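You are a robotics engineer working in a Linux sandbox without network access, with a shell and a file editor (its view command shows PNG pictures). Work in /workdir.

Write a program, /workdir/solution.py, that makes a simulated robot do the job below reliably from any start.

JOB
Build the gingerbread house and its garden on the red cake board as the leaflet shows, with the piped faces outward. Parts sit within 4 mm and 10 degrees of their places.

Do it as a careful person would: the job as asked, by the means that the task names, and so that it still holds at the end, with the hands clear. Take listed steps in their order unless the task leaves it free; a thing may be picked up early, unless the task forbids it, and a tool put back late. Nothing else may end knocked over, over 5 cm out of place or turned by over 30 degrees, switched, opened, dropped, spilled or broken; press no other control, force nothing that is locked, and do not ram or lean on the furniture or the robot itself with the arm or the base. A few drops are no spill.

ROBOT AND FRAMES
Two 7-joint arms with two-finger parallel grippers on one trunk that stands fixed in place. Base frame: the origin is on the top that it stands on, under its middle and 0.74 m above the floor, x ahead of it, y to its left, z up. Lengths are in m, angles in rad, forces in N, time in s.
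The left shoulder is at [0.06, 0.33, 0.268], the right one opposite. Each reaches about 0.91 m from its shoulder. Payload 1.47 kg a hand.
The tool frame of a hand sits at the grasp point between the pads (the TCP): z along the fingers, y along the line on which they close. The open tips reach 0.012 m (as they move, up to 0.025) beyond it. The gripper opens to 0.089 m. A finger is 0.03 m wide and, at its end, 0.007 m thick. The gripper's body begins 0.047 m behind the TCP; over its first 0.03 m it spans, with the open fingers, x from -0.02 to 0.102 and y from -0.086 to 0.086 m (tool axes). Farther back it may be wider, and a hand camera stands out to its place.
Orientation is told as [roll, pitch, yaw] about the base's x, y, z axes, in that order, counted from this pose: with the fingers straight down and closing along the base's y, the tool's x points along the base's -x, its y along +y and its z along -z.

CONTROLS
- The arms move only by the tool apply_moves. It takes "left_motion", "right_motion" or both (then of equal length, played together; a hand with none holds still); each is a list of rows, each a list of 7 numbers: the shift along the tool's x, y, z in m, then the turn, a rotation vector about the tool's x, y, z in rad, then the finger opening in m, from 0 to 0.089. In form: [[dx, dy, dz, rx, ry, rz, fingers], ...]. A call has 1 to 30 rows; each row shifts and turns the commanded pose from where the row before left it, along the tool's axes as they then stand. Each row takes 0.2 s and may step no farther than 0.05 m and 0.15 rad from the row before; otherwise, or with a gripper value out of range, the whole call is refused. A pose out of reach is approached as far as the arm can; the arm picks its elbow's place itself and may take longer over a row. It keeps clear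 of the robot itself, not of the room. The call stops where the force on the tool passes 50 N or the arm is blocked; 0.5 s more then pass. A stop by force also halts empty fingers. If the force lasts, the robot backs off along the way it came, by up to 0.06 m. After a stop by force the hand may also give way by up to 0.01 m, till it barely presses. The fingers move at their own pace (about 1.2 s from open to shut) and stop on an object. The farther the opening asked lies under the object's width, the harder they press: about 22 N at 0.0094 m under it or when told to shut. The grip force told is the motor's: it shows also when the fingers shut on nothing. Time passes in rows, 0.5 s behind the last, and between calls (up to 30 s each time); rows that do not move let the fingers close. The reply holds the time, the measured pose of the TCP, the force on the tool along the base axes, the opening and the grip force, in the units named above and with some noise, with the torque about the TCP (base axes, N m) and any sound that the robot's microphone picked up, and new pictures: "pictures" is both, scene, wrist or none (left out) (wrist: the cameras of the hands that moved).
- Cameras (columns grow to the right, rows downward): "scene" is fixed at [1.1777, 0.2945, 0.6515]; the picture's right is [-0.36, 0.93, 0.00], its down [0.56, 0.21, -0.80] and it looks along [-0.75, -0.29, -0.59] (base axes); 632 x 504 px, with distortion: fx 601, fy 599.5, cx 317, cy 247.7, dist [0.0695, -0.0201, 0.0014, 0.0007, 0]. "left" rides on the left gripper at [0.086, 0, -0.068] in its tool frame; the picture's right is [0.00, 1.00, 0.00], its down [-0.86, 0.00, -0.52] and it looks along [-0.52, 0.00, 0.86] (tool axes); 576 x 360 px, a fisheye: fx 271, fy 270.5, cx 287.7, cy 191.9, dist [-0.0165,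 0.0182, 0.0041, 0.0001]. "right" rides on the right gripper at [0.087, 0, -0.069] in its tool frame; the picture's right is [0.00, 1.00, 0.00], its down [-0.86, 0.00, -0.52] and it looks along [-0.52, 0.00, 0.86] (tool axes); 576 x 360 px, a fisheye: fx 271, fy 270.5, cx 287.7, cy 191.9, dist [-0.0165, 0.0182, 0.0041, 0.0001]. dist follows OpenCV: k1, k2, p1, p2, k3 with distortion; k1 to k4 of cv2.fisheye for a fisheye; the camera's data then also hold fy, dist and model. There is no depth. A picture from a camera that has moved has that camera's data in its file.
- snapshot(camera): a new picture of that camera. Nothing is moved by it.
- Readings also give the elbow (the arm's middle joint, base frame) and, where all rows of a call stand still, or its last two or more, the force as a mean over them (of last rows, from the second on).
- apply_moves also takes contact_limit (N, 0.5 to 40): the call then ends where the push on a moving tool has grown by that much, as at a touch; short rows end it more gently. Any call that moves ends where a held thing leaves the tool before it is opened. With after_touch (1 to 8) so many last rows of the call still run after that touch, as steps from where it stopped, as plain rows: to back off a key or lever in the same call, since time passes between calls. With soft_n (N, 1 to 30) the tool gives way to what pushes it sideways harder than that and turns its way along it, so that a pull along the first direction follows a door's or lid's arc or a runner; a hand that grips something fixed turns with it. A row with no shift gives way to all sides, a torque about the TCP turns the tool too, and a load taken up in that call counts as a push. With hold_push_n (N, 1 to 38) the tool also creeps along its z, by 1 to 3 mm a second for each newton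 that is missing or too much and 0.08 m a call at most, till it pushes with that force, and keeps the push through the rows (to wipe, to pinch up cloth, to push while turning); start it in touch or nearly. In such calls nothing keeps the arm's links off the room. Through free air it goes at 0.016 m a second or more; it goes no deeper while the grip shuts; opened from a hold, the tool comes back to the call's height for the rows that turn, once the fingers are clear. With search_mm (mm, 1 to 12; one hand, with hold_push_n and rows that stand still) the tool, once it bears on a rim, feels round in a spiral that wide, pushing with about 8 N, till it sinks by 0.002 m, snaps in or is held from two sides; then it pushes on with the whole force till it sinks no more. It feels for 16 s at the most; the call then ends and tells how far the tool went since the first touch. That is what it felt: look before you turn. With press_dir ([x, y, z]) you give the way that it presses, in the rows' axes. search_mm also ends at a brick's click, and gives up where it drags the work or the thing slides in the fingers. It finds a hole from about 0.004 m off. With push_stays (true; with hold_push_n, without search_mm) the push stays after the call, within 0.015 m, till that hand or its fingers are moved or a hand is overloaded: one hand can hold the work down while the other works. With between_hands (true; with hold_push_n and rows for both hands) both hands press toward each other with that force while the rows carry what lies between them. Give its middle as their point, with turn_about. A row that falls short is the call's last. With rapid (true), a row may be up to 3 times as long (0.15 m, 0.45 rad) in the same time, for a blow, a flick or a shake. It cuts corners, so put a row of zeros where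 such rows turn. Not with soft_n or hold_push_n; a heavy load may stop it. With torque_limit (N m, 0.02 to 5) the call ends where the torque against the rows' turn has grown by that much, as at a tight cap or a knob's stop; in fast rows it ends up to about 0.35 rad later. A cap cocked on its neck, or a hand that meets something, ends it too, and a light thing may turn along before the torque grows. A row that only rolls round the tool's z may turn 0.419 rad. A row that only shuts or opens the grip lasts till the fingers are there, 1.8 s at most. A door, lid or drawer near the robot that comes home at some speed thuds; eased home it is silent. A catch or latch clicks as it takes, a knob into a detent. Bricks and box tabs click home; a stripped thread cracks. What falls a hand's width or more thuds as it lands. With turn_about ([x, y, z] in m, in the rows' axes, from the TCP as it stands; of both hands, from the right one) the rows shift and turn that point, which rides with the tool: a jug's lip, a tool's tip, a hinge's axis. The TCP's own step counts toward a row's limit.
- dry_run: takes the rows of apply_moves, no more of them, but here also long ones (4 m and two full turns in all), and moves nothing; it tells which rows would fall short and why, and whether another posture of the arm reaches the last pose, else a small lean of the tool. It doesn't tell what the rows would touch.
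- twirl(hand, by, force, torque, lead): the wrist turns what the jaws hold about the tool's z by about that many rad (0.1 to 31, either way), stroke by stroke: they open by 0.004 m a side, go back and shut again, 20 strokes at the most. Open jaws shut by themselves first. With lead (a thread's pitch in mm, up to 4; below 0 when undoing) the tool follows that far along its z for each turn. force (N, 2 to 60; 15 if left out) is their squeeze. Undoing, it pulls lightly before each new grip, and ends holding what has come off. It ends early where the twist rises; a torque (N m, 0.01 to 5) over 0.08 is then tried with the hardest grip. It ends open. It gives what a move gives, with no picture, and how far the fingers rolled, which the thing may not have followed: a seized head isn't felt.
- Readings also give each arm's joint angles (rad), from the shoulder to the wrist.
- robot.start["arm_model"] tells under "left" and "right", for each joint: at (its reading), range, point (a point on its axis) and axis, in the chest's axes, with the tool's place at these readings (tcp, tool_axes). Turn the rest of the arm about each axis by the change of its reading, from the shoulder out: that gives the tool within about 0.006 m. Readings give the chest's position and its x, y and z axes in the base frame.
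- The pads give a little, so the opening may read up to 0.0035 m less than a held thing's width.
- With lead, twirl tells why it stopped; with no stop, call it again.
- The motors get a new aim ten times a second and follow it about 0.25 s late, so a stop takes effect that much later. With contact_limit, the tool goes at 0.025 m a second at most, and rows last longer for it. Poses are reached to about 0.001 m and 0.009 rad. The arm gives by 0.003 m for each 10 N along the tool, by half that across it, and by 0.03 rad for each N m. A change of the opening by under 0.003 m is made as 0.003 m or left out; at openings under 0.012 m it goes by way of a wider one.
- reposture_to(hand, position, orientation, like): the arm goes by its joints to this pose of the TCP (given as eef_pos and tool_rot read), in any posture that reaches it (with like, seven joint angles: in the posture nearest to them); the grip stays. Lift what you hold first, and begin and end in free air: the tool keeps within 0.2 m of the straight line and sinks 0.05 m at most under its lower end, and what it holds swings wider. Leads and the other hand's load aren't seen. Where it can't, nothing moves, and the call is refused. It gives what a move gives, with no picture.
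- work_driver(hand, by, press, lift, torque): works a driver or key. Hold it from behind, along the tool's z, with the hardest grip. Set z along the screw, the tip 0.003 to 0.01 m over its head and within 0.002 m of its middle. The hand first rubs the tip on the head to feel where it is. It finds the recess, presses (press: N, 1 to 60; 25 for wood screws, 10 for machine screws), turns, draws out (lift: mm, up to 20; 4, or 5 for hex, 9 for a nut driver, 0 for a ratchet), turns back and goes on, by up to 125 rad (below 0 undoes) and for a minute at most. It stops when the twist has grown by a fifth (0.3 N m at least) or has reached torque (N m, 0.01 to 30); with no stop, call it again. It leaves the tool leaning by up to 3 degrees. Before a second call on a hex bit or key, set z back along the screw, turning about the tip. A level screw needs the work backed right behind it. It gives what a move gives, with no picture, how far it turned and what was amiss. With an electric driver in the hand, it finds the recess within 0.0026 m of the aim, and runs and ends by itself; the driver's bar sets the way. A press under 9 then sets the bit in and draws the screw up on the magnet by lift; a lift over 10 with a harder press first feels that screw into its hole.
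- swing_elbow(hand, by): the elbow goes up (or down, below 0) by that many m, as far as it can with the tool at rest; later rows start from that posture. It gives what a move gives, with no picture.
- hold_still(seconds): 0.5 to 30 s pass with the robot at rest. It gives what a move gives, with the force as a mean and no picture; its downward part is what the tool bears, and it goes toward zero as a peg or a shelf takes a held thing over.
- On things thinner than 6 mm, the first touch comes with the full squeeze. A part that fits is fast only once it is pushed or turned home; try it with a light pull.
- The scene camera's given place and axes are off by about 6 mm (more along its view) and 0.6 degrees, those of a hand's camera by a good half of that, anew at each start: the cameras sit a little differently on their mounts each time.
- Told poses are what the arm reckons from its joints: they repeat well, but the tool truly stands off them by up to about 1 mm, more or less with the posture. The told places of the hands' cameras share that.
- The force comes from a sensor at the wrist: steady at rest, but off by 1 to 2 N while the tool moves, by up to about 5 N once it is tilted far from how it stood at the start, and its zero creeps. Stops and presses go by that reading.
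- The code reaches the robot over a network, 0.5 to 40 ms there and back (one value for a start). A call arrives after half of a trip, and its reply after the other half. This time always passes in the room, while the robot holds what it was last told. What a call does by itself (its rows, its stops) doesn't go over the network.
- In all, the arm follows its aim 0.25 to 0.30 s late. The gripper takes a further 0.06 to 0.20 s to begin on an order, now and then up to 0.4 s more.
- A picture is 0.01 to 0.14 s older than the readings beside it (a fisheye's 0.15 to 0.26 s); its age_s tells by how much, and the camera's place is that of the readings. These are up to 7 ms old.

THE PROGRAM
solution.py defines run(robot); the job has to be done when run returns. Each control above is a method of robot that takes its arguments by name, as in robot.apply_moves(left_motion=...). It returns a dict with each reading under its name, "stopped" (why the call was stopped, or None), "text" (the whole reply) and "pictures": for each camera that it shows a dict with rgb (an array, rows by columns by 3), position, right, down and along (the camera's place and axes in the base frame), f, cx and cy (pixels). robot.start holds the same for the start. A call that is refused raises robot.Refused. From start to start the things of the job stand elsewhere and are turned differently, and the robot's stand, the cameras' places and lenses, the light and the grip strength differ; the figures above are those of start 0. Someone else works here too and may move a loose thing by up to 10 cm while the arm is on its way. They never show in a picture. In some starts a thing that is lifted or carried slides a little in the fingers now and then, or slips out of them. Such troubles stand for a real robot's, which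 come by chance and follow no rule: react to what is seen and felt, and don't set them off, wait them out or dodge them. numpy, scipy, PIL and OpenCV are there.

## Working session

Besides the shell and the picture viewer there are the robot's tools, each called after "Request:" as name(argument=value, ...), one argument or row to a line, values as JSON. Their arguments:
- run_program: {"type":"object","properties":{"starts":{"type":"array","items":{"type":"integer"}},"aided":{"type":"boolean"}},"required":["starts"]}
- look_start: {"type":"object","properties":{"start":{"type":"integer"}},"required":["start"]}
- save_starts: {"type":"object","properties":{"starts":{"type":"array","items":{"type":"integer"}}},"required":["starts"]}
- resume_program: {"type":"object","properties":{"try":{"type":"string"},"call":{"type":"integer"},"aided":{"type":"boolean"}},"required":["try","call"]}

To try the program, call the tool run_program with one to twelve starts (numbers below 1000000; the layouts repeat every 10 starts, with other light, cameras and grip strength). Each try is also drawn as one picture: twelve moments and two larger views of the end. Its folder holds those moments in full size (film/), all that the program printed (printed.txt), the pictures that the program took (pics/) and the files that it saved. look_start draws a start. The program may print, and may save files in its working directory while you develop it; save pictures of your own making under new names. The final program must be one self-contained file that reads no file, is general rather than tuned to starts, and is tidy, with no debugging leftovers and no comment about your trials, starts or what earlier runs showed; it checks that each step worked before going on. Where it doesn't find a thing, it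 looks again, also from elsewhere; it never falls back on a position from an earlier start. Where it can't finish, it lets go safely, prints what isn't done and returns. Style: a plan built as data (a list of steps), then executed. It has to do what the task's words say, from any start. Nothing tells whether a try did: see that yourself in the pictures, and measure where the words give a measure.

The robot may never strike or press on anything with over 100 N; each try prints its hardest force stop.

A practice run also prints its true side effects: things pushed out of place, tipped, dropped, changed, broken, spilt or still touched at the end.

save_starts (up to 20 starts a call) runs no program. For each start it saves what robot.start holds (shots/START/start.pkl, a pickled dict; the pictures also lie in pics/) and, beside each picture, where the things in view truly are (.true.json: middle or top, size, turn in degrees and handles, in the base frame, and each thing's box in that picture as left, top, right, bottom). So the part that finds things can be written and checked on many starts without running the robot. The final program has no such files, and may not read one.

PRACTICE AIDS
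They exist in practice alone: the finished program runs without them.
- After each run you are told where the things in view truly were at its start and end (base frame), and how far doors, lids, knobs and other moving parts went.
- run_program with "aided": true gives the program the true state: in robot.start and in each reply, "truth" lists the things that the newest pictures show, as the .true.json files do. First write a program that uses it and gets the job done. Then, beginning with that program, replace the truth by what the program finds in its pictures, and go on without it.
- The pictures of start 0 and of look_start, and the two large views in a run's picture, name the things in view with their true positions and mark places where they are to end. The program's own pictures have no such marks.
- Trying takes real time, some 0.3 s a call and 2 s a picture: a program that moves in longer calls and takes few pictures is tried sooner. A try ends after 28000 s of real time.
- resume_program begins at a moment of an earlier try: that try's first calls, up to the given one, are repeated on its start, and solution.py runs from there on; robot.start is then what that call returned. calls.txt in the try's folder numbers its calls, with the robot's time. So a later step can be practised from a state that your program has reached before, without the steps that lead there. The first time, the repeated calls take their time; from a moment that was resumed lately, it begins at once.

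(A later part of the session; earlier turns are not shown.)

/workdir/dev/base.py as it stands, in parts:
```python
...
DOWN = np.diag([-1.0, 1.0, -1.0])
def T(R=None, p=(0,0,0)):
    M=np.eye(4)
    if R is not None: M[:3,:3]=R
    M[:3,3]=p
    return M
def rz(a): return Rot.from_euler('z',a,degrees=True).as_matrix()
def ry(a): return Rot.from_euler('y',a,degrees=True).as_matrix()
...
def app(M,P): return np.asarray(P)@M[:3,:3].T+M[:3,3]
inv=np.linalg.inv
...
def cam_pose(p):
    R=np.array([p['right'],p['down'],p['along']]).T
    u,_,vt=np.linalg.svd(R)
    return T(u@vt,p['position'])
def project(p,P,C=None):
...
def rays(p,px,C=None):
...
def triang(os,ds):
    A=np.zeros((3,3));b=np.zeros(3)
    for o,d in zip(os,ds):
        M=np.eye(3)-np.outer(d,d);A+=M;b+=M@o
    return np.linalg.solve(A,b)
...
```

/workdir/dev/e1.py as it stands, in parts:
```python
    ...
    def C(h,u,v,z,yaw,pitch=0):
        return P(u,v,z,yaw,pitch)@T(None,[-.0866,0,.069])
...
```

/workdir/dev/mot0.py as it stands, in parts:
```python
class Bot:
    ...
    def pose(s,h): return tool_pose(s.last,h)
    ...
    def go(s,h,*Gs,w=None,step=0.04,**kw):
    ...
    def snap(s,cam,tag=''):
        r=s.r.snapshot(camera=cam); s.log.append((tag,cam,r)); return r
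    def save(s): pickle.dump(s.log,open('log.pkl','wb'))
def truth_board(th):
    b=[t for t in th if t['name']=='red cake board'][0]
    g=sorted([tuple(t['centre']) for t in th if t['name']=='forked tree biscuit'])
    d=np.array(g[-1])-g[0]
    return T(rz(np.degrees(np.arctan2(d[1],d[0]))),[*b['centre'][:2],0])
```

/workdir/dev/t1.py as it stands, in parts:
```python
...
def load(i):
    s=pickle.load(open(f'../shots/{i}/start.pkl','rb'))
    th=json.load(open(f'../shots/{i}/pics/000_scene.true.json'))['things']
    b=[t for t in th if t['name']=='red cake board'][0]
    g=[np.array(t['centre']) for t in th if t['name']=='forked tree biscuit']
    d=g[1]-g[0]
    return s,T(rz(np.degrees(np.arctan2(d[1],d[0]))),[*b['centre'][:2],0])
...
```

```bash
cd /workdir; ls -R runs/003_start0; cut -c1-400 runs/003_start0/printed.txt; cat runs/003_start0/calls.txt
```

```text
runs/003_start0:
calls.txt
film
film.png
log.pkl
pics
printed.txt
solution.py

runs/003_start0/film:
00_0s.png
01_0s.png
02_5s.png
03_5s.png
04_5s.png
05_5s.png
06_11s.png
07_11s.png
08_12s.png
09_12s.png
10_14s.png
11_14s.png

runs/003_start0/pics:
000_left.json
000_left.png
000_right.json
000_right.png
000_scene.json
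000_scene.png
003_left.json
003_left.png
004_scene.json
004_scene.png
006_left.json
006_left.png
008_left.json
008_left.png
010_left.json
010_left.png
013_left.json
013_left.png
014_scene.json
014_scene.png
016_left.json
016_left.png
[{'name': 'red cake board', 'centre': [0.458, 0.094, 0.02], 'size': [0.28, 0.22, 0.02], 'yaw': 45.0, 'tilt': 0, 'foot_top_z': [0.01, 0.03]}, {'name': 'gingerbread gable', 'centre': [0.217, 0.004, 0.058], 'size': [0.137, 0.007, 0.095], 'yaw': 45.0, 'tilt': 0, 'foot_top_z': [0.01, 0.105]}, {'name': 'gingerbread gable', 'centre': [0.552, 0.334, 0.058], 'size': [0.137, 0.007, 0.095], 'yaw': 45.0, 'til
left t 5.2 err [-0.  -0.2 -0.1] [-0.11  0.   -0.  ] q [2.513, -0.147, -2.084, 1.569, -0.126, 1.503, -0.361] F [-0.1, 0.1, -0.1] w 0.0888 0.0
time_s: 5.2
left_eef_pos: [0.5295, 0.1642, 0.3601]
left_tool_rot: [0.002, 0.0, 2.347]
left_contact_force: [-0.1, 0.1, -0.1]
left_wrist_torque: [-0.01, 0.0, 0.0]
left_width: 0.0888
left_grip_force: 0.0
left_joint angles: [2.513, -0.147, -2.084, 1.569, -0.126, 1.503, -0.361]
left_elbow: [0.142, 0.3329, 0.5539]
right_eef_pos: [0.5497, -0.3302, 0.2162]
right_tool_rot: [0.0, -0.001, 0.0]
right_contact_force: [0.2, -0.1, -0.2]
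right_wrist_torque: [0.01, 0.03, 0.0]
right_width: 0.0888
right_grip_force: 0.0
right_joint angles: [1.834, -0.74, -1.517, 1.932, -0.764, 1.34, -2.592]
right_elbow: [0.1608, -0.5051, 0.4859]
left joints allow a turn about the tool's z of: [3.316, -3.491]
chest position: [-0.0, 0.0, 0.2679]
chest axes: [[1.0, 0.0, 0.0], [0.0, 1.0, 0.0], [0.0, 0.0, 1.0]]
dict_keys(['stopped', 'text', 'time_s', 'left_eef_pos', 'left_tool_rot', 'left_contact_force', 'left_wrist_torque', 'left_width', 'left_grip_force', 'left_joint angles', 'left_elbow', 'right_eef_pos', 'right_tool_rot', 'right_contact_force', 'right_wrist_torque', 'right_width', 'right_grip_force', 'right_joint angles', 'right_elbow', "left joints allow a turn about the tool's z of", 'chest positio
taken
dict_keys(['stopped', 'text', 'taken', 'truth', 'pictures'])
[{'name': 'red cake board', 'centre': [0.458, 0.094, 0.02], 'size': [0.28, 0.22, 0.02], 'yaw': 45.0, 'tilt': 0, 'foot_top_z': [0.01, 0.03]}, {'name': 'gingerbread gable', 'centre': [0.217, 0.004, 0.058], 'size': [0.137, 0.007, 0.095], 'yaw': 45.0, 'tilt': 0, 'foot_top_z': [0.01, 0.105]}, {'name': 'gingerbread gable', 'centre': [0.552, 0.334, 0.058], 'size': [0.137, 0.007, 0.095], 'yaw': 45.0, 'til
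left t 6.7 err [-0.1 -0.6  0.6] [ 0.19  0.   -0.11] q [2.674, -0.168, -2.051, 1.847, -0.202, 1.567, -0.113] F [0.1, -0.2, -0.5] w 0.0888 0.0
left t 8.0 err [ 0.3  0.3 -1.2] [0.14 0.2  0.16] q [2.731, 0.536, -2.136, 2.286, 0.401, 1.358, -0.436] F [-0.1, -0.6, -0.1] w 0.0888 0.1
left t 9.8 err [-0.  -0.4  1.5] [-0.14 -0.31  0.16] q [2.384, 0.117, -2.142, 2.115, 0.007, 1.244, -0.567] F [-0.2, 0.1, -0.3] w 0.0888 0.0
left t 11.4 err [-0.4 -0.2 -0.7] [0.21 0.21 0.05] q [2.745, 0.576, -2.306, 2.606, 0.941, 0.716, -1.019] F [0.2, -0.1, 0.2] w 0.0888 0.1
left t 14.3 err [-0.5  0.4  0.3] [-0.17  0.17 -0.23] q [2.745, -0.7, -2.37, 1.447, -0.499, 1.196, -0.351] F [0.1, -0.1, -0.4] w 0.0888 0.0
1 5.2 s apply_moves
2 5.3 s snapshot
3 5.3 s snapshot
4 6.7 s apply_moves
5 6.7 s snapshot
6 8.0 s apply_moves
7 8.0 s snapshot
8 9.8 s apply_moves
9 9.8 s snapshot
10 11.4 s apply_moves
11 11.5 s snapshot
12 11.5 s snapshot
13 14.3 s apply_moves
14 14.3 s snapshot
```

View /workdir/runs/003_start0/film.png

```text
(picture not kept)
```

```bash
cd /workdir; cat > dev/mont.py <<'EOF'
import sys,cv2,numpy as np
# mont.py out cols scale rot files...
out,cols,sc,rot=sys.argv[1],int(sys.argv[2]),float(sys.argv[3]),int(sys.argv[4])
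ims=[]
for f in sys.argv[5:]:
    im=cv2.imread(f)
    if rot and 'scene' not in f: im=im[::-1,::-1].copy()
    im=cv2.resize(im,None,fx=sc,fy=sc,interpolation=cv2.INTER_CUBIC if sc>=1 else cv2.INTER_AREA)
    cv2.putText(im,f.split('/')[-1],(4,14),0,0.5,(0,255,255),1); ims.append(im)
H=max(i.shape[0] for i in ims);W=max(i.shape[1] for i in ims)
rows=-(-len(ims)//cols);M=np.zeros((rows*H,cols*W,3),np.uint8)
for k,i in enumerate(ims): M[k//cols*H:k//cols*H+i.shape[0],k%cols*W:k%cols*W+i.shape[1]]=i
cv2.imwrite(out,M)
EOF
python3 dev/mont.py v/a.png 2 1.6 1 runs/003_start0/pics/0{03,06,08,10,13,16}_left.png
```

```text
(no output)
```

View /workdir/v/a.png

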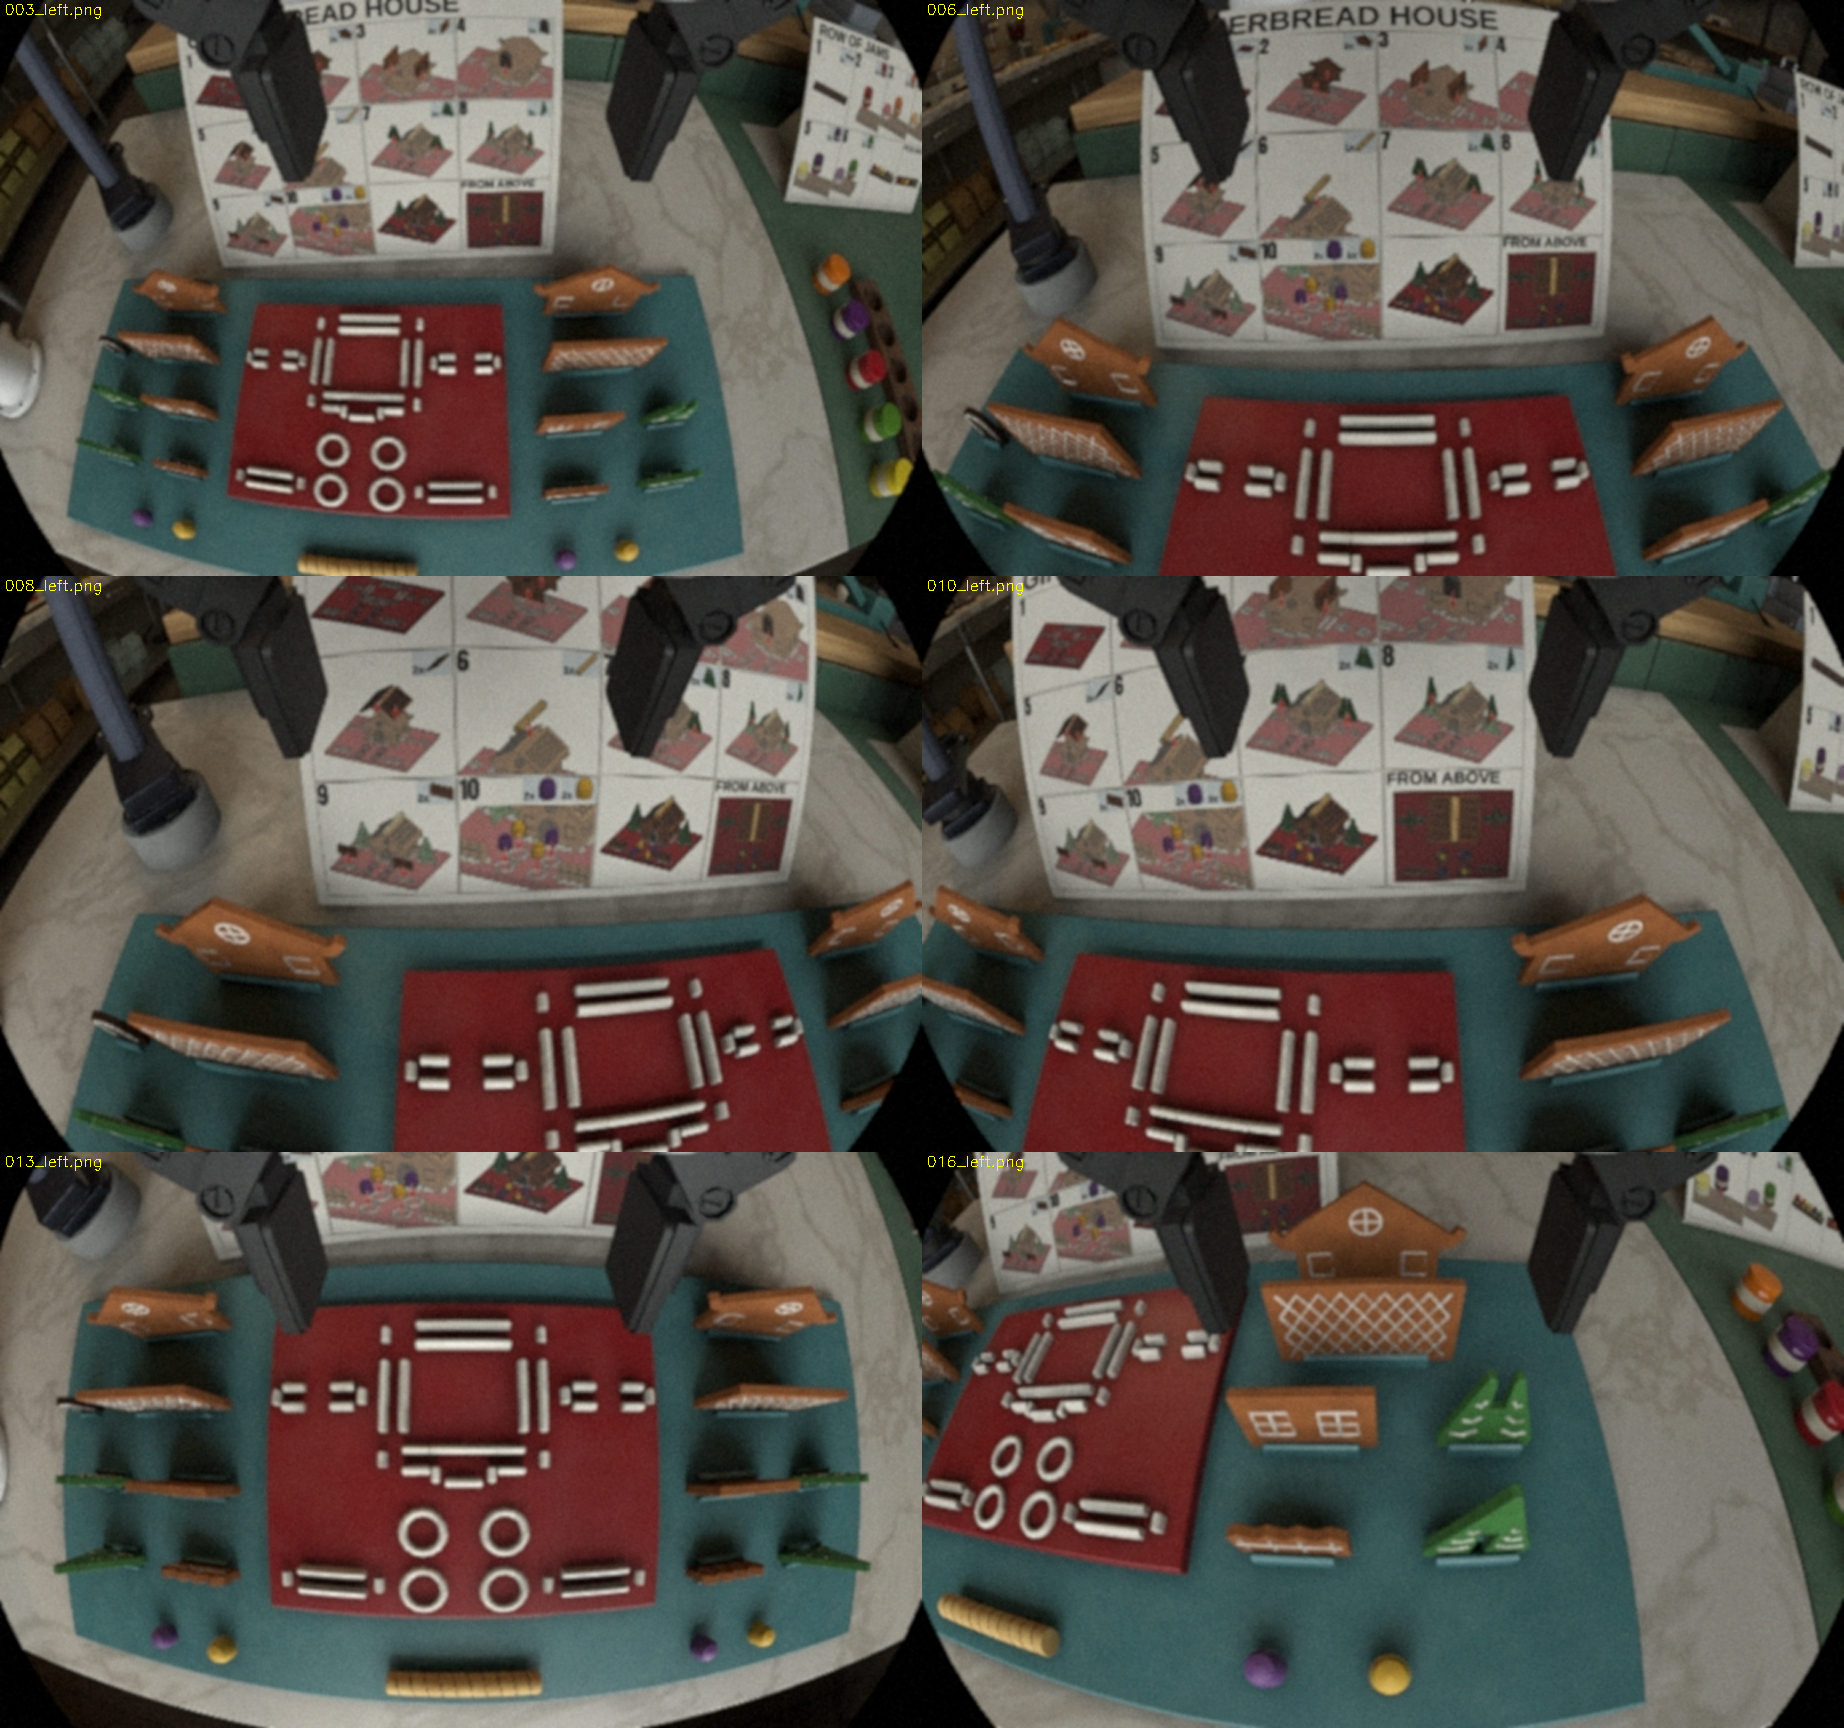

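```bash
cd /workdir/dev; cat > t2.py <<'EOF'
from base import *
def J(n): return json.load(open(f'../runs/003_start0/pics/{n:03d}_left.json'))
obs={'BL':[(8,320,329),(10,131,321),(6,233,347)],'BR':[(8,788,305),(10,602,313),(3,553,253)],'6':[(8,453,70),(6,334,134)],'8':[(10,459,68),(3,456,103),(6,577,131)],'10':[(8,458,202),(6,338,240),(10,201,210)]}
s=pickle.load(open('../shots/0/start.pkl','rb'))
exec(open('mot0.py').read())
B=truth_board(json.load(open('../shots/0/pics/000_scene.true.json'))['things'])
for k,v in obs.items():
    os=[];ds=[]
    for i,x,y in v:
        p=J(i);C=inv(B)@cam_pose(p)
        os.append(C[:3,3]);ds.append(rays(p,[575-x/1.6,359-y/1.6],C))
    print(k,triang(os,ds))
for i in range(20):
    o=[]
    for c in ['left','right','scene']:
        g=cv2.imread(f'../shots/{i}/pics/000_{c}.png',0).astype(np.float32)[40:-40,90:-90]
        def gm(s):
            b=cv2.GaussianBlur(g,(0,0),s);return np.percentile(np.hypot(cv2.Sobel(b,-1,1,0),cv2.Sobel(b,-1,0,1)),99.7)
        o.append((round(float(gm(.5)/gm(2)),2),round(float(np.median(np.abs(g-cv2.GaussianBlur(g,(0,0),1)))),2)))
    print(i,o)
EOF
python3 t2.py
```

```text
BL [-0.20962777  0.18009463 -0.00265596]
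BR [0.20904371 0.18949515 0.0065338 ]
6 [-0.10442586  0.27720322  0.15864362]
8 [0.09628496 0.2706593  0.16241884]
10 [-0.10080394  0.23085369  0.08185982]
0 [(1.64, 1.5), (1.98, 0.72), (2.38, 1.61)]
1 [(2.25, 1.51), (1.69, 0.77), (2.49, 0.88)]
2 [(1.84, 1.29), (2.16, 0.45), (2.57, 0.96)]
3 [(2.21, 1.12), (2.03, 0.44), (2.18, 1.54)]
4 [(1.89, 1.28), (1.99, 0.66), (2.32, 0.84)]
5 [(1.69, 1.31), (0.89, 0.46), (2.26, 1.03)]
6 [(1.97, 1.54), (2.22, 0.95), (2.67, 1.67)]
7 [(1.74, 0.9), (1.95, 0.78), (2.33, 1.02)]
8 [(2.13, 1.04), (1.77, 0.51), (2.36, 0.91)]
9 [(2.05, 0.88), (1.02, 0.41), (2.77, 0.76)]
10 [(1.83, 1.58), (1.82, 0.98), (2.43, 1.48)]
11 [(1.83, 1.4), (1.91, 0.53), (2.11, 1.48)]
12 [(2.01, 0.95), (1.74, 1.21), (2.58, 1.0)]
13 [(1.84, 1.59), (1.79, 1.07), (2.25, 1.01)]
14 [(2.12, 0.92), (1.26, 0.42), (2.46, 0.91)]
15 [(1.55, 1.65), (2.08, 0.56), (2.44, 0.78)]
16 [(2.03, 0.93), (1.6, 1.16), (2.12, 1.84)]
17 [(1.88, 0.86), (1.73, 0.52), (2.58, 1.46)]
18 [(1.85, 0.68), (2.26, 1.18), (2.23, 1.38)]
19 [(1.8, 1.18), (2.14, 1.03), (2.17, 1.63)]
```

```bash
cd /workdir/dev; cat > e2.py <<'EOF'
def run(robot):
    th=robot.start['truth']
    B=truth_board(th); b=Bot(robot)
    def P(u,v,z,yaw,pitch=0): return B@T(rz(yaw)@ry(pitch)@DOWN,[u,v,z])
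    def C(u,v,z,yaw,pitch=0):
        return P(u,v,z,yaw,pitch)@T(None,[-.0866,0,.069])
    def L(u,v,z,d,yaw,pitch=0):
        a=rz(yaw)@ry(pitch-31)@np.array([0,0,-1.])
        return C(*(np.array([u,v,z])-d*a),yaw,pitch)
    h='left'
    A=b.pose(h);A[2,3]=0.38
    r=b.go(h,A,P(0.45,0.3,0.38,-45))
    h='right'
    def S(*G):
        b.go(h,*G,G[-1],G[-1],G[-1]); b.log.append(('m',h,b.last)); b.snap(h)
    b.go(h,P(-0.1,-0.15,0.25,-45),P(-0.1,-0.15,0.25,-150),P(-0.1,-0.1,0.25,-270),P(-0.1,0.05,0.25,-270,-29))
    for row in range(3):
        for col in (range(4) if row%2==0 else range(3,-1,-1)):
            s=0.23-0.09*row+0.005
            S(L(-0.152+0.101*col,0.185+s*.5,s*.866,0.135,90,-29))
    b.go(h,P(0.1,0.05,0.25,90,0))
    S(L(0,0,0.03,0.22,90,25))
    for u,v in [(-0.08,0.04),(0,0.06),(0.08,0.04),(0,-0.01),(0.08,-0.08),(0,-0.07),(-0.08,-0.08)]:
        S(L(u,v,0.03,0.145,90,10))
    b.go(h,P(-0.05,0,0.2,90,0))
    S(L(-0.25,0.08,0.05,0.21,90,-10))
    S(L(-0.25,0.0,0.05,0.21,90,-10))
    S(L(-0.25,-0.08,0.05,0.21,90,-10))
    S(L(-0.25,-0.09,0.05,0.17,90,-35))
    S(L(-0.2,-0.15,0.04,0.17,90,-35))
    S(L(0,-0.15,0.04,0.17,90,-35))
    b.go(h,P(0,-0.1,0.22,90,0),P(0,0,0.22,180,0))
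    S(L(0,0.04,0.03,0.15,180,0))
    S(L(0,-0.06,0.03,0.15,180,0))
    S(L(0,-0.165,0.02,0.15,180,-10))
    b.go(h,P(0,-0.1,0.2,180,0))
    S(L(-0.22,-0.05,0.03,0.23,180,0))
    S(L(-0.22,0.05,0.03,0.23,180,0))
    b.go(h,P(-0.2,0,0.22,270,0))
    S(L(-0.25,-0.05,0.04,0.22,270,-5))
    S(L(-0.28,0.03,0.04,0.23,270,0))
    b.go(h,P(-0.0,0,0.22,270,0))
    S(L(0,0.0,0.03,0.15,270,0))
    b.go(h,P(-0.0,0,0.22,0,0))
    S(L(0,0.04,0.03,0.16,0,0))
    S(L(0.04,0.0,0.035,0.15,0,-20))
    S(L(0.1,0.04,0.035,0.15,0,-25))
    S(L(0.1,-0.09,0.035,0.15,0,-25))
    b.save()
EOF
cat base.py mot0.py e2.py > ../solution.py
```

```text
(no output)
```

Request:
run_program(
  starts=[0],
  aided=true,
)

```text
start 0: the program ran to its end; ended at 99 s after 86 calls; force stops 0; side effects: none; picture: runs/004_start0/film.png
truly, at the start (base frame, m): red cake board middle [0.458, 0.094, 0.02], turned 45.0 degrees; gingerbread gable middle [0.217, 0.004, 0.058], turned 45.0 degrees; gingerbread gable middle [0.552, 0.334, 0.058], turned 45.0 degrees; gingerbread roof panel middle [0.262, -0.042, 0.043], turned 45.0 degrees; gingerbread roof panel middle [0.597, 0.288, 0.043], turned 45.0 degrees; gingerbread side panel middle [0.329, -0.067, 0.036], turned 45.0 degrees; gingerbread side panel middle [0.621, 0.22, 0.036], turned 45.0 degrees; chocolate door middle [0.187, -0.116, 0.033], turned 45.0 degrees; forked tree biscuit middle [0.258, -0.137, 0.043], turned 45.0 degrees; pointed tree biscuit middle [0.311, -0.177, 0.052], turned 45.0 degrees; gingerbread fence middle [0.378, -0.11, 0.026], turned 45.0 degrees; forked tree biscuit middle [0.693, 0.29, 0.043], turned 45.0 degrees; pointed tree biscuit middle [0.731, 0.237, 0.052], turned 45.0 degrees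; gingerbread fence middle [0.663, 0.17, 0.026], turned 45.0 degrees; wafer roll middle [0.573, -0.023, 0.019], turned -45.0 degrees; yellow fruit drop middle [0.431, -0.149, 0.021], turned 45.0 degrees
truly, at the end (base frame, m): red cake board middle [0.458, 0.094, 0.02], turned 45.0 degrees; gingerbread gable middle [0.217, 0.004, 0.058], turned 45.0 degrees; gingerbread gable middle [0.552, 0.334, 0.058], turned 45.0 degrees; gingerbread roof panel middle [0.262, -0.042, 0.043], turned 45.0 degrees; gingerbread roof panel middle [0.597, 0.288, 0.043], turned 45.0 degrees; gingerbread side panel middle [0.329, -0.067, 0.036], turned 45.0 degrees; gingerbread side panel middle [0.621, 0.22, 0.036], turned 45.0 degrees; chocolate door middle [0.187, -0.116, 0.033], turned 45.0 degrees; forked tree biscuit middle [0.258, -0.137, 0.043], turned 45.0 degrees; pointed tree biscuit middle [0.311, -0.177, 0.052], turned 45.0 degrees; gingerbread fence middle [0.378, -0.11, 0.026], turned 45.0 degrees; forked tree biscuit middle [0.693, 0.29, 0.043], turned 45.0 degrees; pointed tree biscuit middle [0.731, 0.237, 0.052], turned 45.0 degrees; gingerbread fence middle [0.663, 0.17, 0.026], turned 45.0 degrees; wafer roll middle [0.573, -0.023, 0.019], turned -45.0 degrees; yellow fruit drop middle [0.431, -0.149, 0.021], turned 45.0 degrees
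0.9] [-0.3  -0.29 -0.1 ] q [2.819, -1.166, -2.033, 1.244, -0.391, 1.375, 1.393] F [0.9, -0.4, 0.4] w 0.0888 0.1
right t 67.8 err [-0.1  0.4  0.6] [-0.23  0.17  0.09] q [3.054, -0.855, -1.77, 1.511, -0.845, 1.459, 0.534] F [0.4, 0.1, -0.2] w 0.0888 0.1
right t 69.8 err [-0.3 -0.3  0.1] [ 0.   -0.11  0.09] q [3.061, -1.216, -1.696, 1.676, -1.225, 1.417, 0.771] F [0.4, 0.0, -0.1] w 0.0888 0.1
right t 71.6 err [ 0.2 -0.4  0.1] [ 0.    0.   -0.03] q [2.88, -1.213, -1.696, 1.688, -1.225, 1.412, 0.599] F [0.2, 0.0, -0.3] w 0.0888 0.1
right t 73.4 err [-0.   0.2  0.1] [ 0.29  0.09 -0.31] q [2.96, -1.25, -1.787, 1.323, -1.148, 1.613, 0.302] F [-0.5, -0.5, -0.8] w 0.0888 0.1
right t 74.8 err [0.5 0.4 0.8] [-0.4  -0.    0.14] q [2.878, -1.089, -1.585, 1.496, -1.096, 1.597, 0.461] F [0.2, -0.3, -0.2] w 0.0888 0.1
right t 77.0 err [ 0.4 -1.4 -0.6] [0.11 0.   0.14] q [2.304, -1.14, -1.288, 2.328, -1.068, 1.468, 0.752] F [0.0, 0.2, 0.0] w 0.0888 0.0
right t 78.8 err [-1.1  0.1 -0.2] [-0.   -0.11 -0.2 ] q [2.545, -1.058, -1.311, 2.318, -1.023, 1.403, 0.96] F [-0.2, 0.1, -0.1] w 0.0888 0.0
right t 81.8 err [-0.1  0.5  0. ] [-0.29  0.11 -0.1 ] q [2.506, -1.323, -1.091, 2.251, -1.07, 1.761, -0.623] F [0.1, 0.2, -0.3] w 0.0888 0.0
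right t 83.6 err [-0.2 -0.8  0. ] [ 0.3  -0.04  0.19] q [2.372, -1.393, -1.147, 2.505, -1.164, 1.745, -0.555] F [0.0, 0.2, -0.4] w 0.0888 0.0
right t 85.5 err [ 0.2 -0.1  0.2] [-0.23 -0.17 -0.27] q [2.489, -1.382, -1.096, 2.557, -1.073, 1.665, -0.377] F [0.0, -0.1, -0.2] w 0.0888 0.1
right t 87.7 err [-1.1 -0.1  0.6] [0.52 0.   0.19] q [3.058, -1.204, -1.422, 1.463, -1.213, 1.754, -0.906] F [-0.2, -0.3, 0.2] w 0.0888 0.0
right t 89.7 err [-0.   1.1  0.5] [-0.23  0.11  0.19] q [2.985, -1.374, -1.573, 1.641, -1.375, 1.552, -0.862] F [0.2, 0.0, -0.3] w 0.0888 0.0
right t 92.7 err [ 1.5 -0.1 -0.5] [-0.17 -0.11 -0.22] q [3.06, -1.265, -1.356, 1.477, -1.278, 1.799, -2.461] F [0.4, -0.2, -0.4] w 0.0888 0.0
right t 93.8 err [  2.2 -17.  -47.8] [-0.11  0.   -0.11] q [3.06, -1.18, -1.613, 1.58, -1.178, 1.527, -2.438] F [-0.3, -0.1, -0.1] w 0.0888 0.0
right t 95.7 err [-0.3 -0.2 -0.2] [0.41 0.12 0.33] q [2.868, -1.23, -1.693, 1.873, -1.548, 1.124, -2.276] F [1.5, 1.2, 1.0] w 0.0888 0.0
right t 97.3 err [-0.6 -0.1  0.1] [-0.3  -0.27 -0.15] q [3.051, -1.271, -1.751, 1.7, -1.637, 1.059, -2.243] F [1.9, 1.3, 1.4] w 0.0888 0.0
right t 99.3 err [ 0.5 -0.1 -1.1] [ 0.14 -0.21  0.06] q [2.822, -1.302, -1.733, 1.702, -1.592, 1.019, -2.48] F [1.5, 1.3, 1.4] w 0.0888 0.0
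```

```bash
cd /workdir; grep -n -B1 -A1 STOP runs/004_start0/printed.txt | cut -c1-300; ls runs/004_start0/pics/*png | wc -l; cd dev; cat > t3.py <<'EOF'
from base import *
exec(open('mot0.py').read())
log=pickle.load(open('../runs/004_start0/log.pkl','rb'))
print(log[-8][2]['text'])
pics=[r['pictures'][c] for t,c,r in log if t!='m']
B=truth_board(json.load(open('../shots/0/pics/000_scene.true.json'))['things'])
k=0;out={}
for row in range(3):
    for col in (range(4) if row%2==0 else range(3,-1,-1)):
        s0=0.23-0.09*row+0.005;u0=-0.152+0.101*col
        U,S=np.meshgrid(u0+np.linspace(-.055,.055,770),s0+np.linspace(.05,-.05,700))
        Pn=app(B,np.stack([U,0.185+S*.5,S*.866],-1))
        m=project(pics[k],Pn).astype(np.float32)
        out[row,col]=cv2.remap(pics[k]['rgb'][...,::-1].copy(),m[...,0],m[...,1],cv2.INTER_CUBIC);k+=1
for row in range(3):
    cv2.imwrite(f'../v/leaf{row}.png',np.vstack([np.hstack([out[row,0],out[row,1]]),np.hstack([out[row,2],out[row,3]])]))
EOF
python3 t3.py
```

```text
41
time_s: 93.8
left_eef_pos: [0.555, 0.5939, 0.3799]
left_tool_rot: [0.0, -0.004, -0.011]
left_contact_force: [0.4, 0.1, -0.1]
left_wrist_torque: [-0.02, 0.06, -0.01]
left_width: 0.0888
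left_grip_force: 0.1
left_joint angles: [2.042, -1.222, -0.922, 1.061, -1.545, 2.292, -3.061]
left_elbow: [0.2179, 0.5469, 0.3979]
right_eef_pos: [0.4433, 0.1118, 0.1459]
right_tool_rot: [0.002, 0.0, 0.778]
right_contact_force: [-0.3, -0.1, -0.1]
right_wrist_torque: [0.04, -0.05, 0.01]
right_width: 0.0888
right_grip_force: 0.0
right_joint angles: [3.06, -1.18, -1.613, 1.58, -1.178, 1.527, -2.438]
right_elbow: [0.3351, -0.3001, 0.378]
right hand out of reach, approached as far as the arm can: row 3 (row 3: joint 1 at its end (1 is at the shoulder); short by 0.019 m and 0.0 rad)
right joints allow a turn about the tool's z of: [5.411, -0.524]
chest position: [-0.0, 0.0, 0.2679]
chest axes: [[1.0, 0.0, 0.0], [0.0, 1.0, 0.0], [0.0, 0.0, 1.0]]
```

View /workdir/v/leaf0.png

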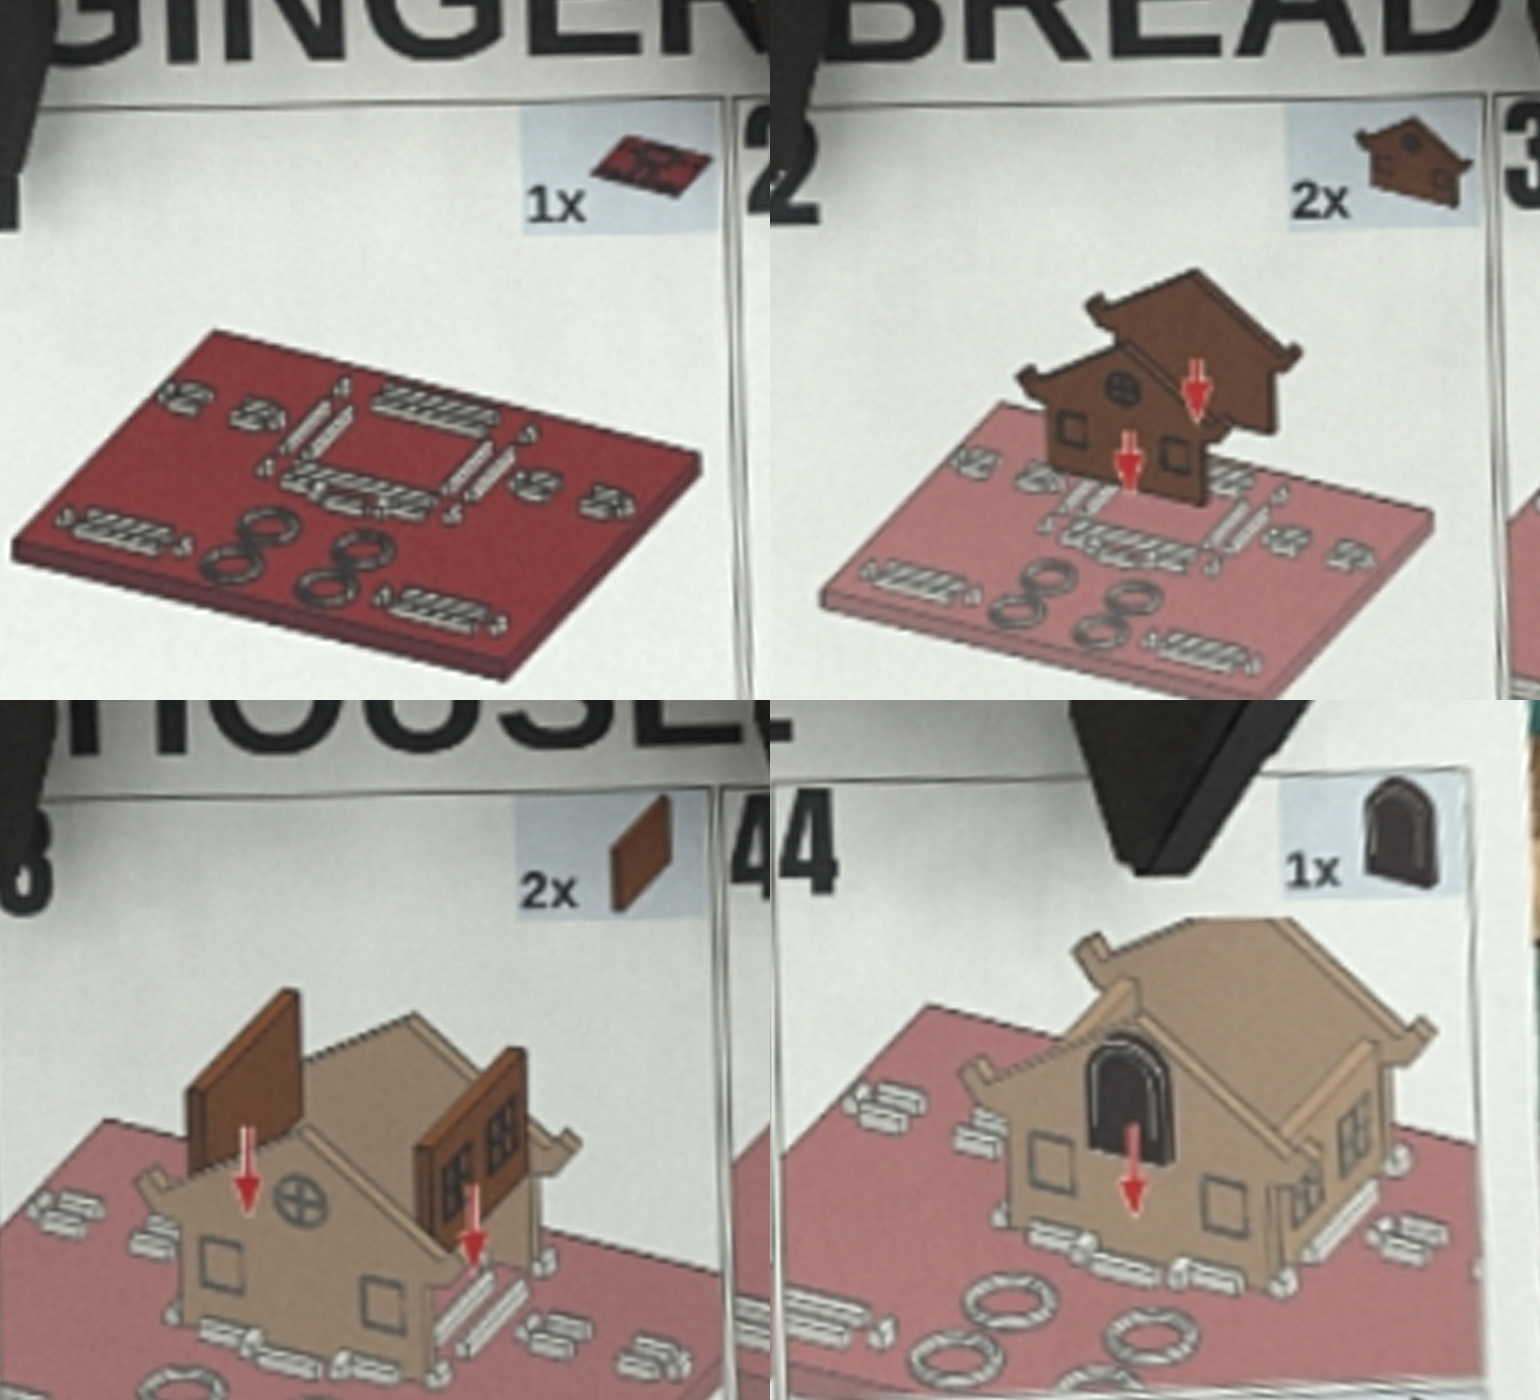

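View /workdir/v/leaf1.png

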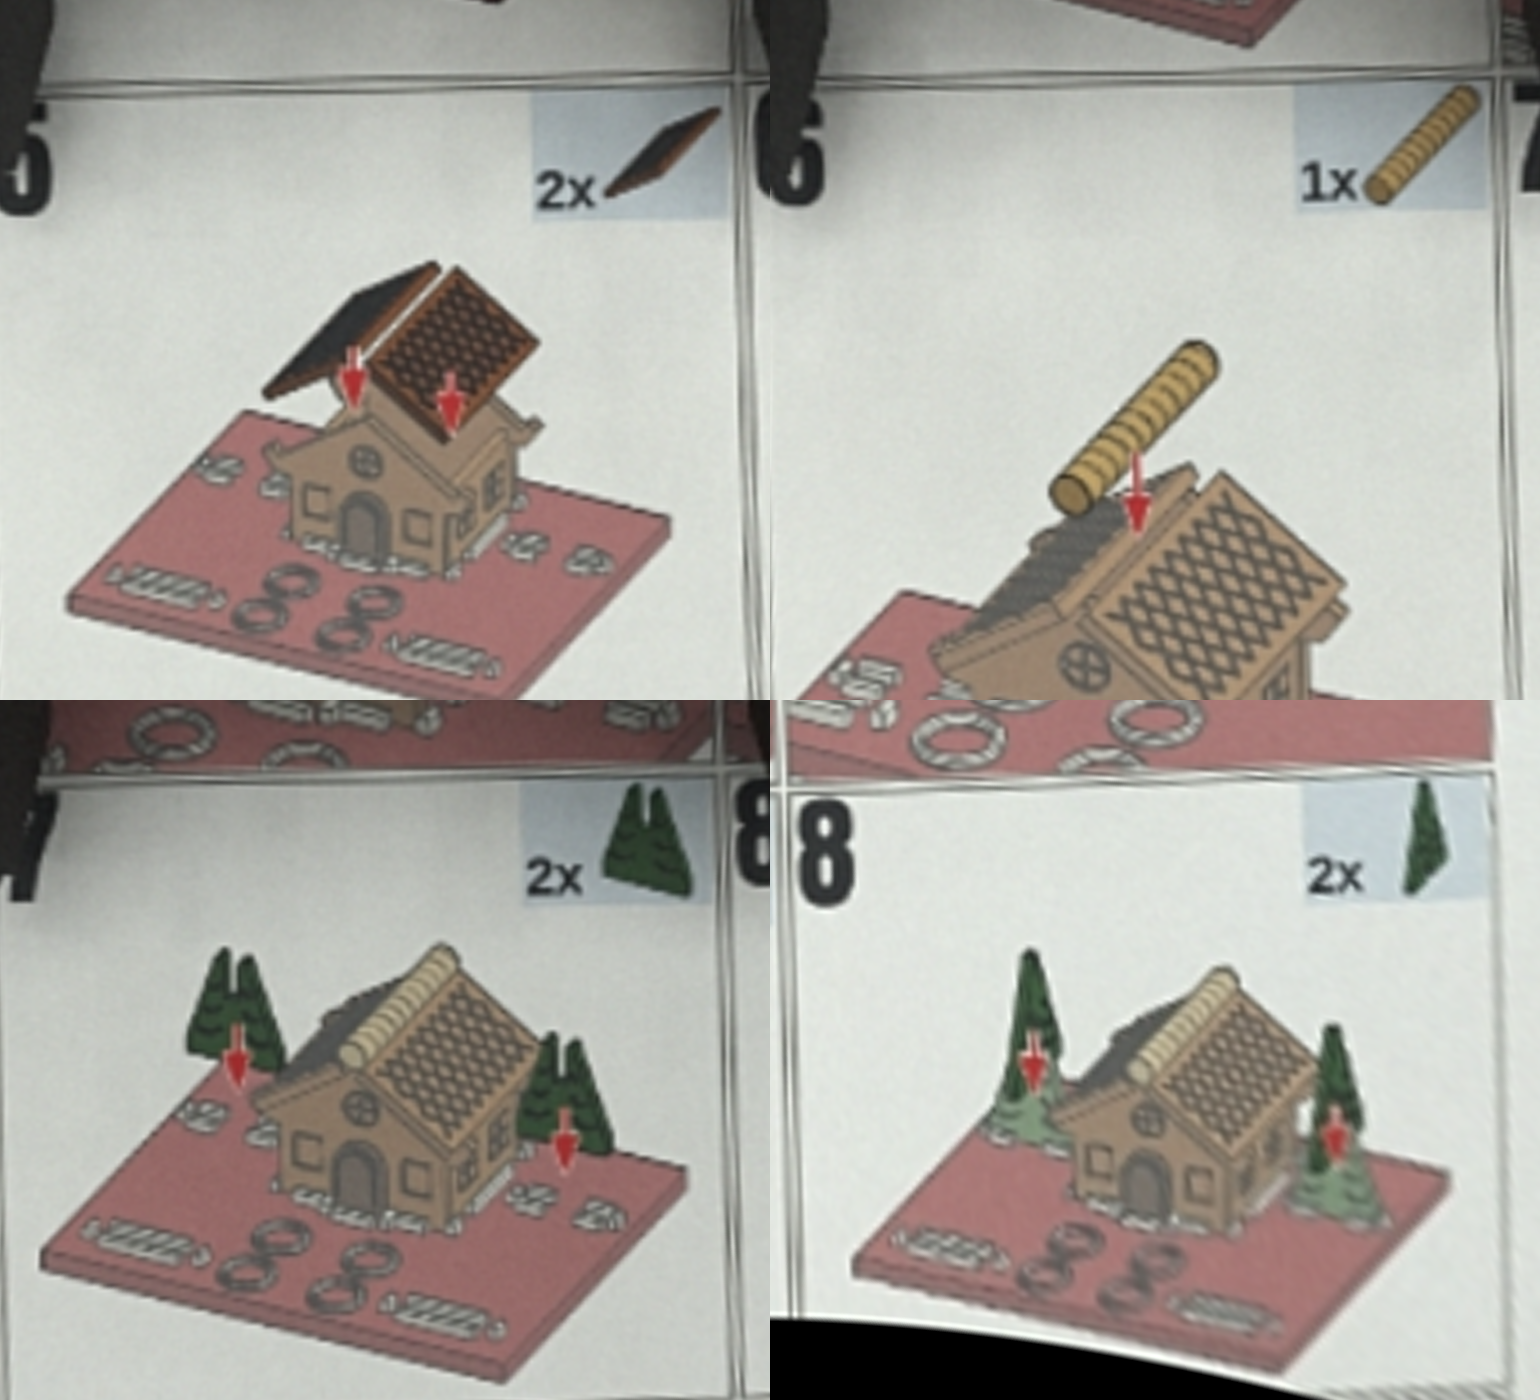

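View /workdir/v/leaf2.png

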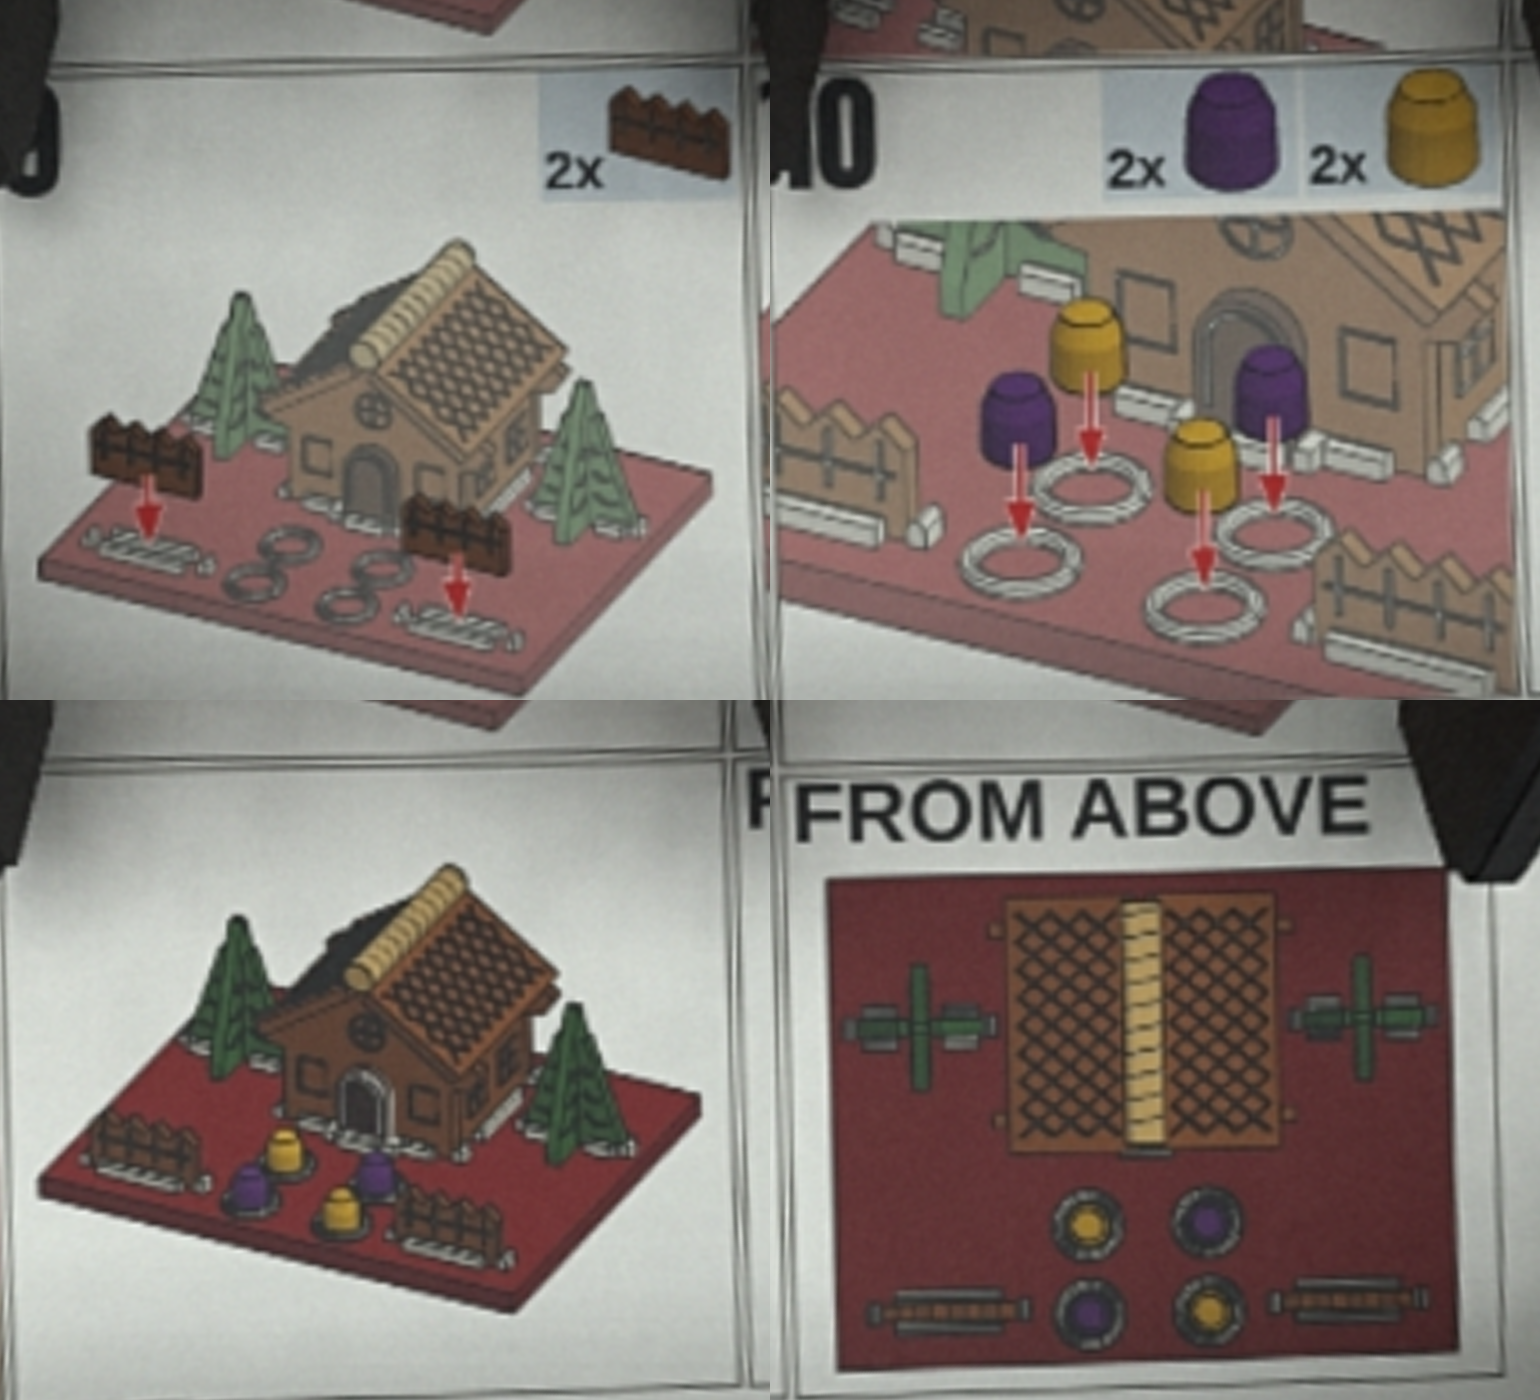

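```bash
cd /workdir; F=($(ls runs/004_start0/pics/*_right.png)); echo ${#F[@]}; python3 dev/mont.py v/a.png 2 1.7 1 ${F[13]} ${F[17]} ${F[21]} ${F[22]} ${F[23]} ${F[24]}; python3 dev/mont.py v/b.png 2 1.7 1 ${F[26]} ${F[29]} ${F[30]} ${F[32]} ${F[36]} ${F[37]}
```

```text
39
```

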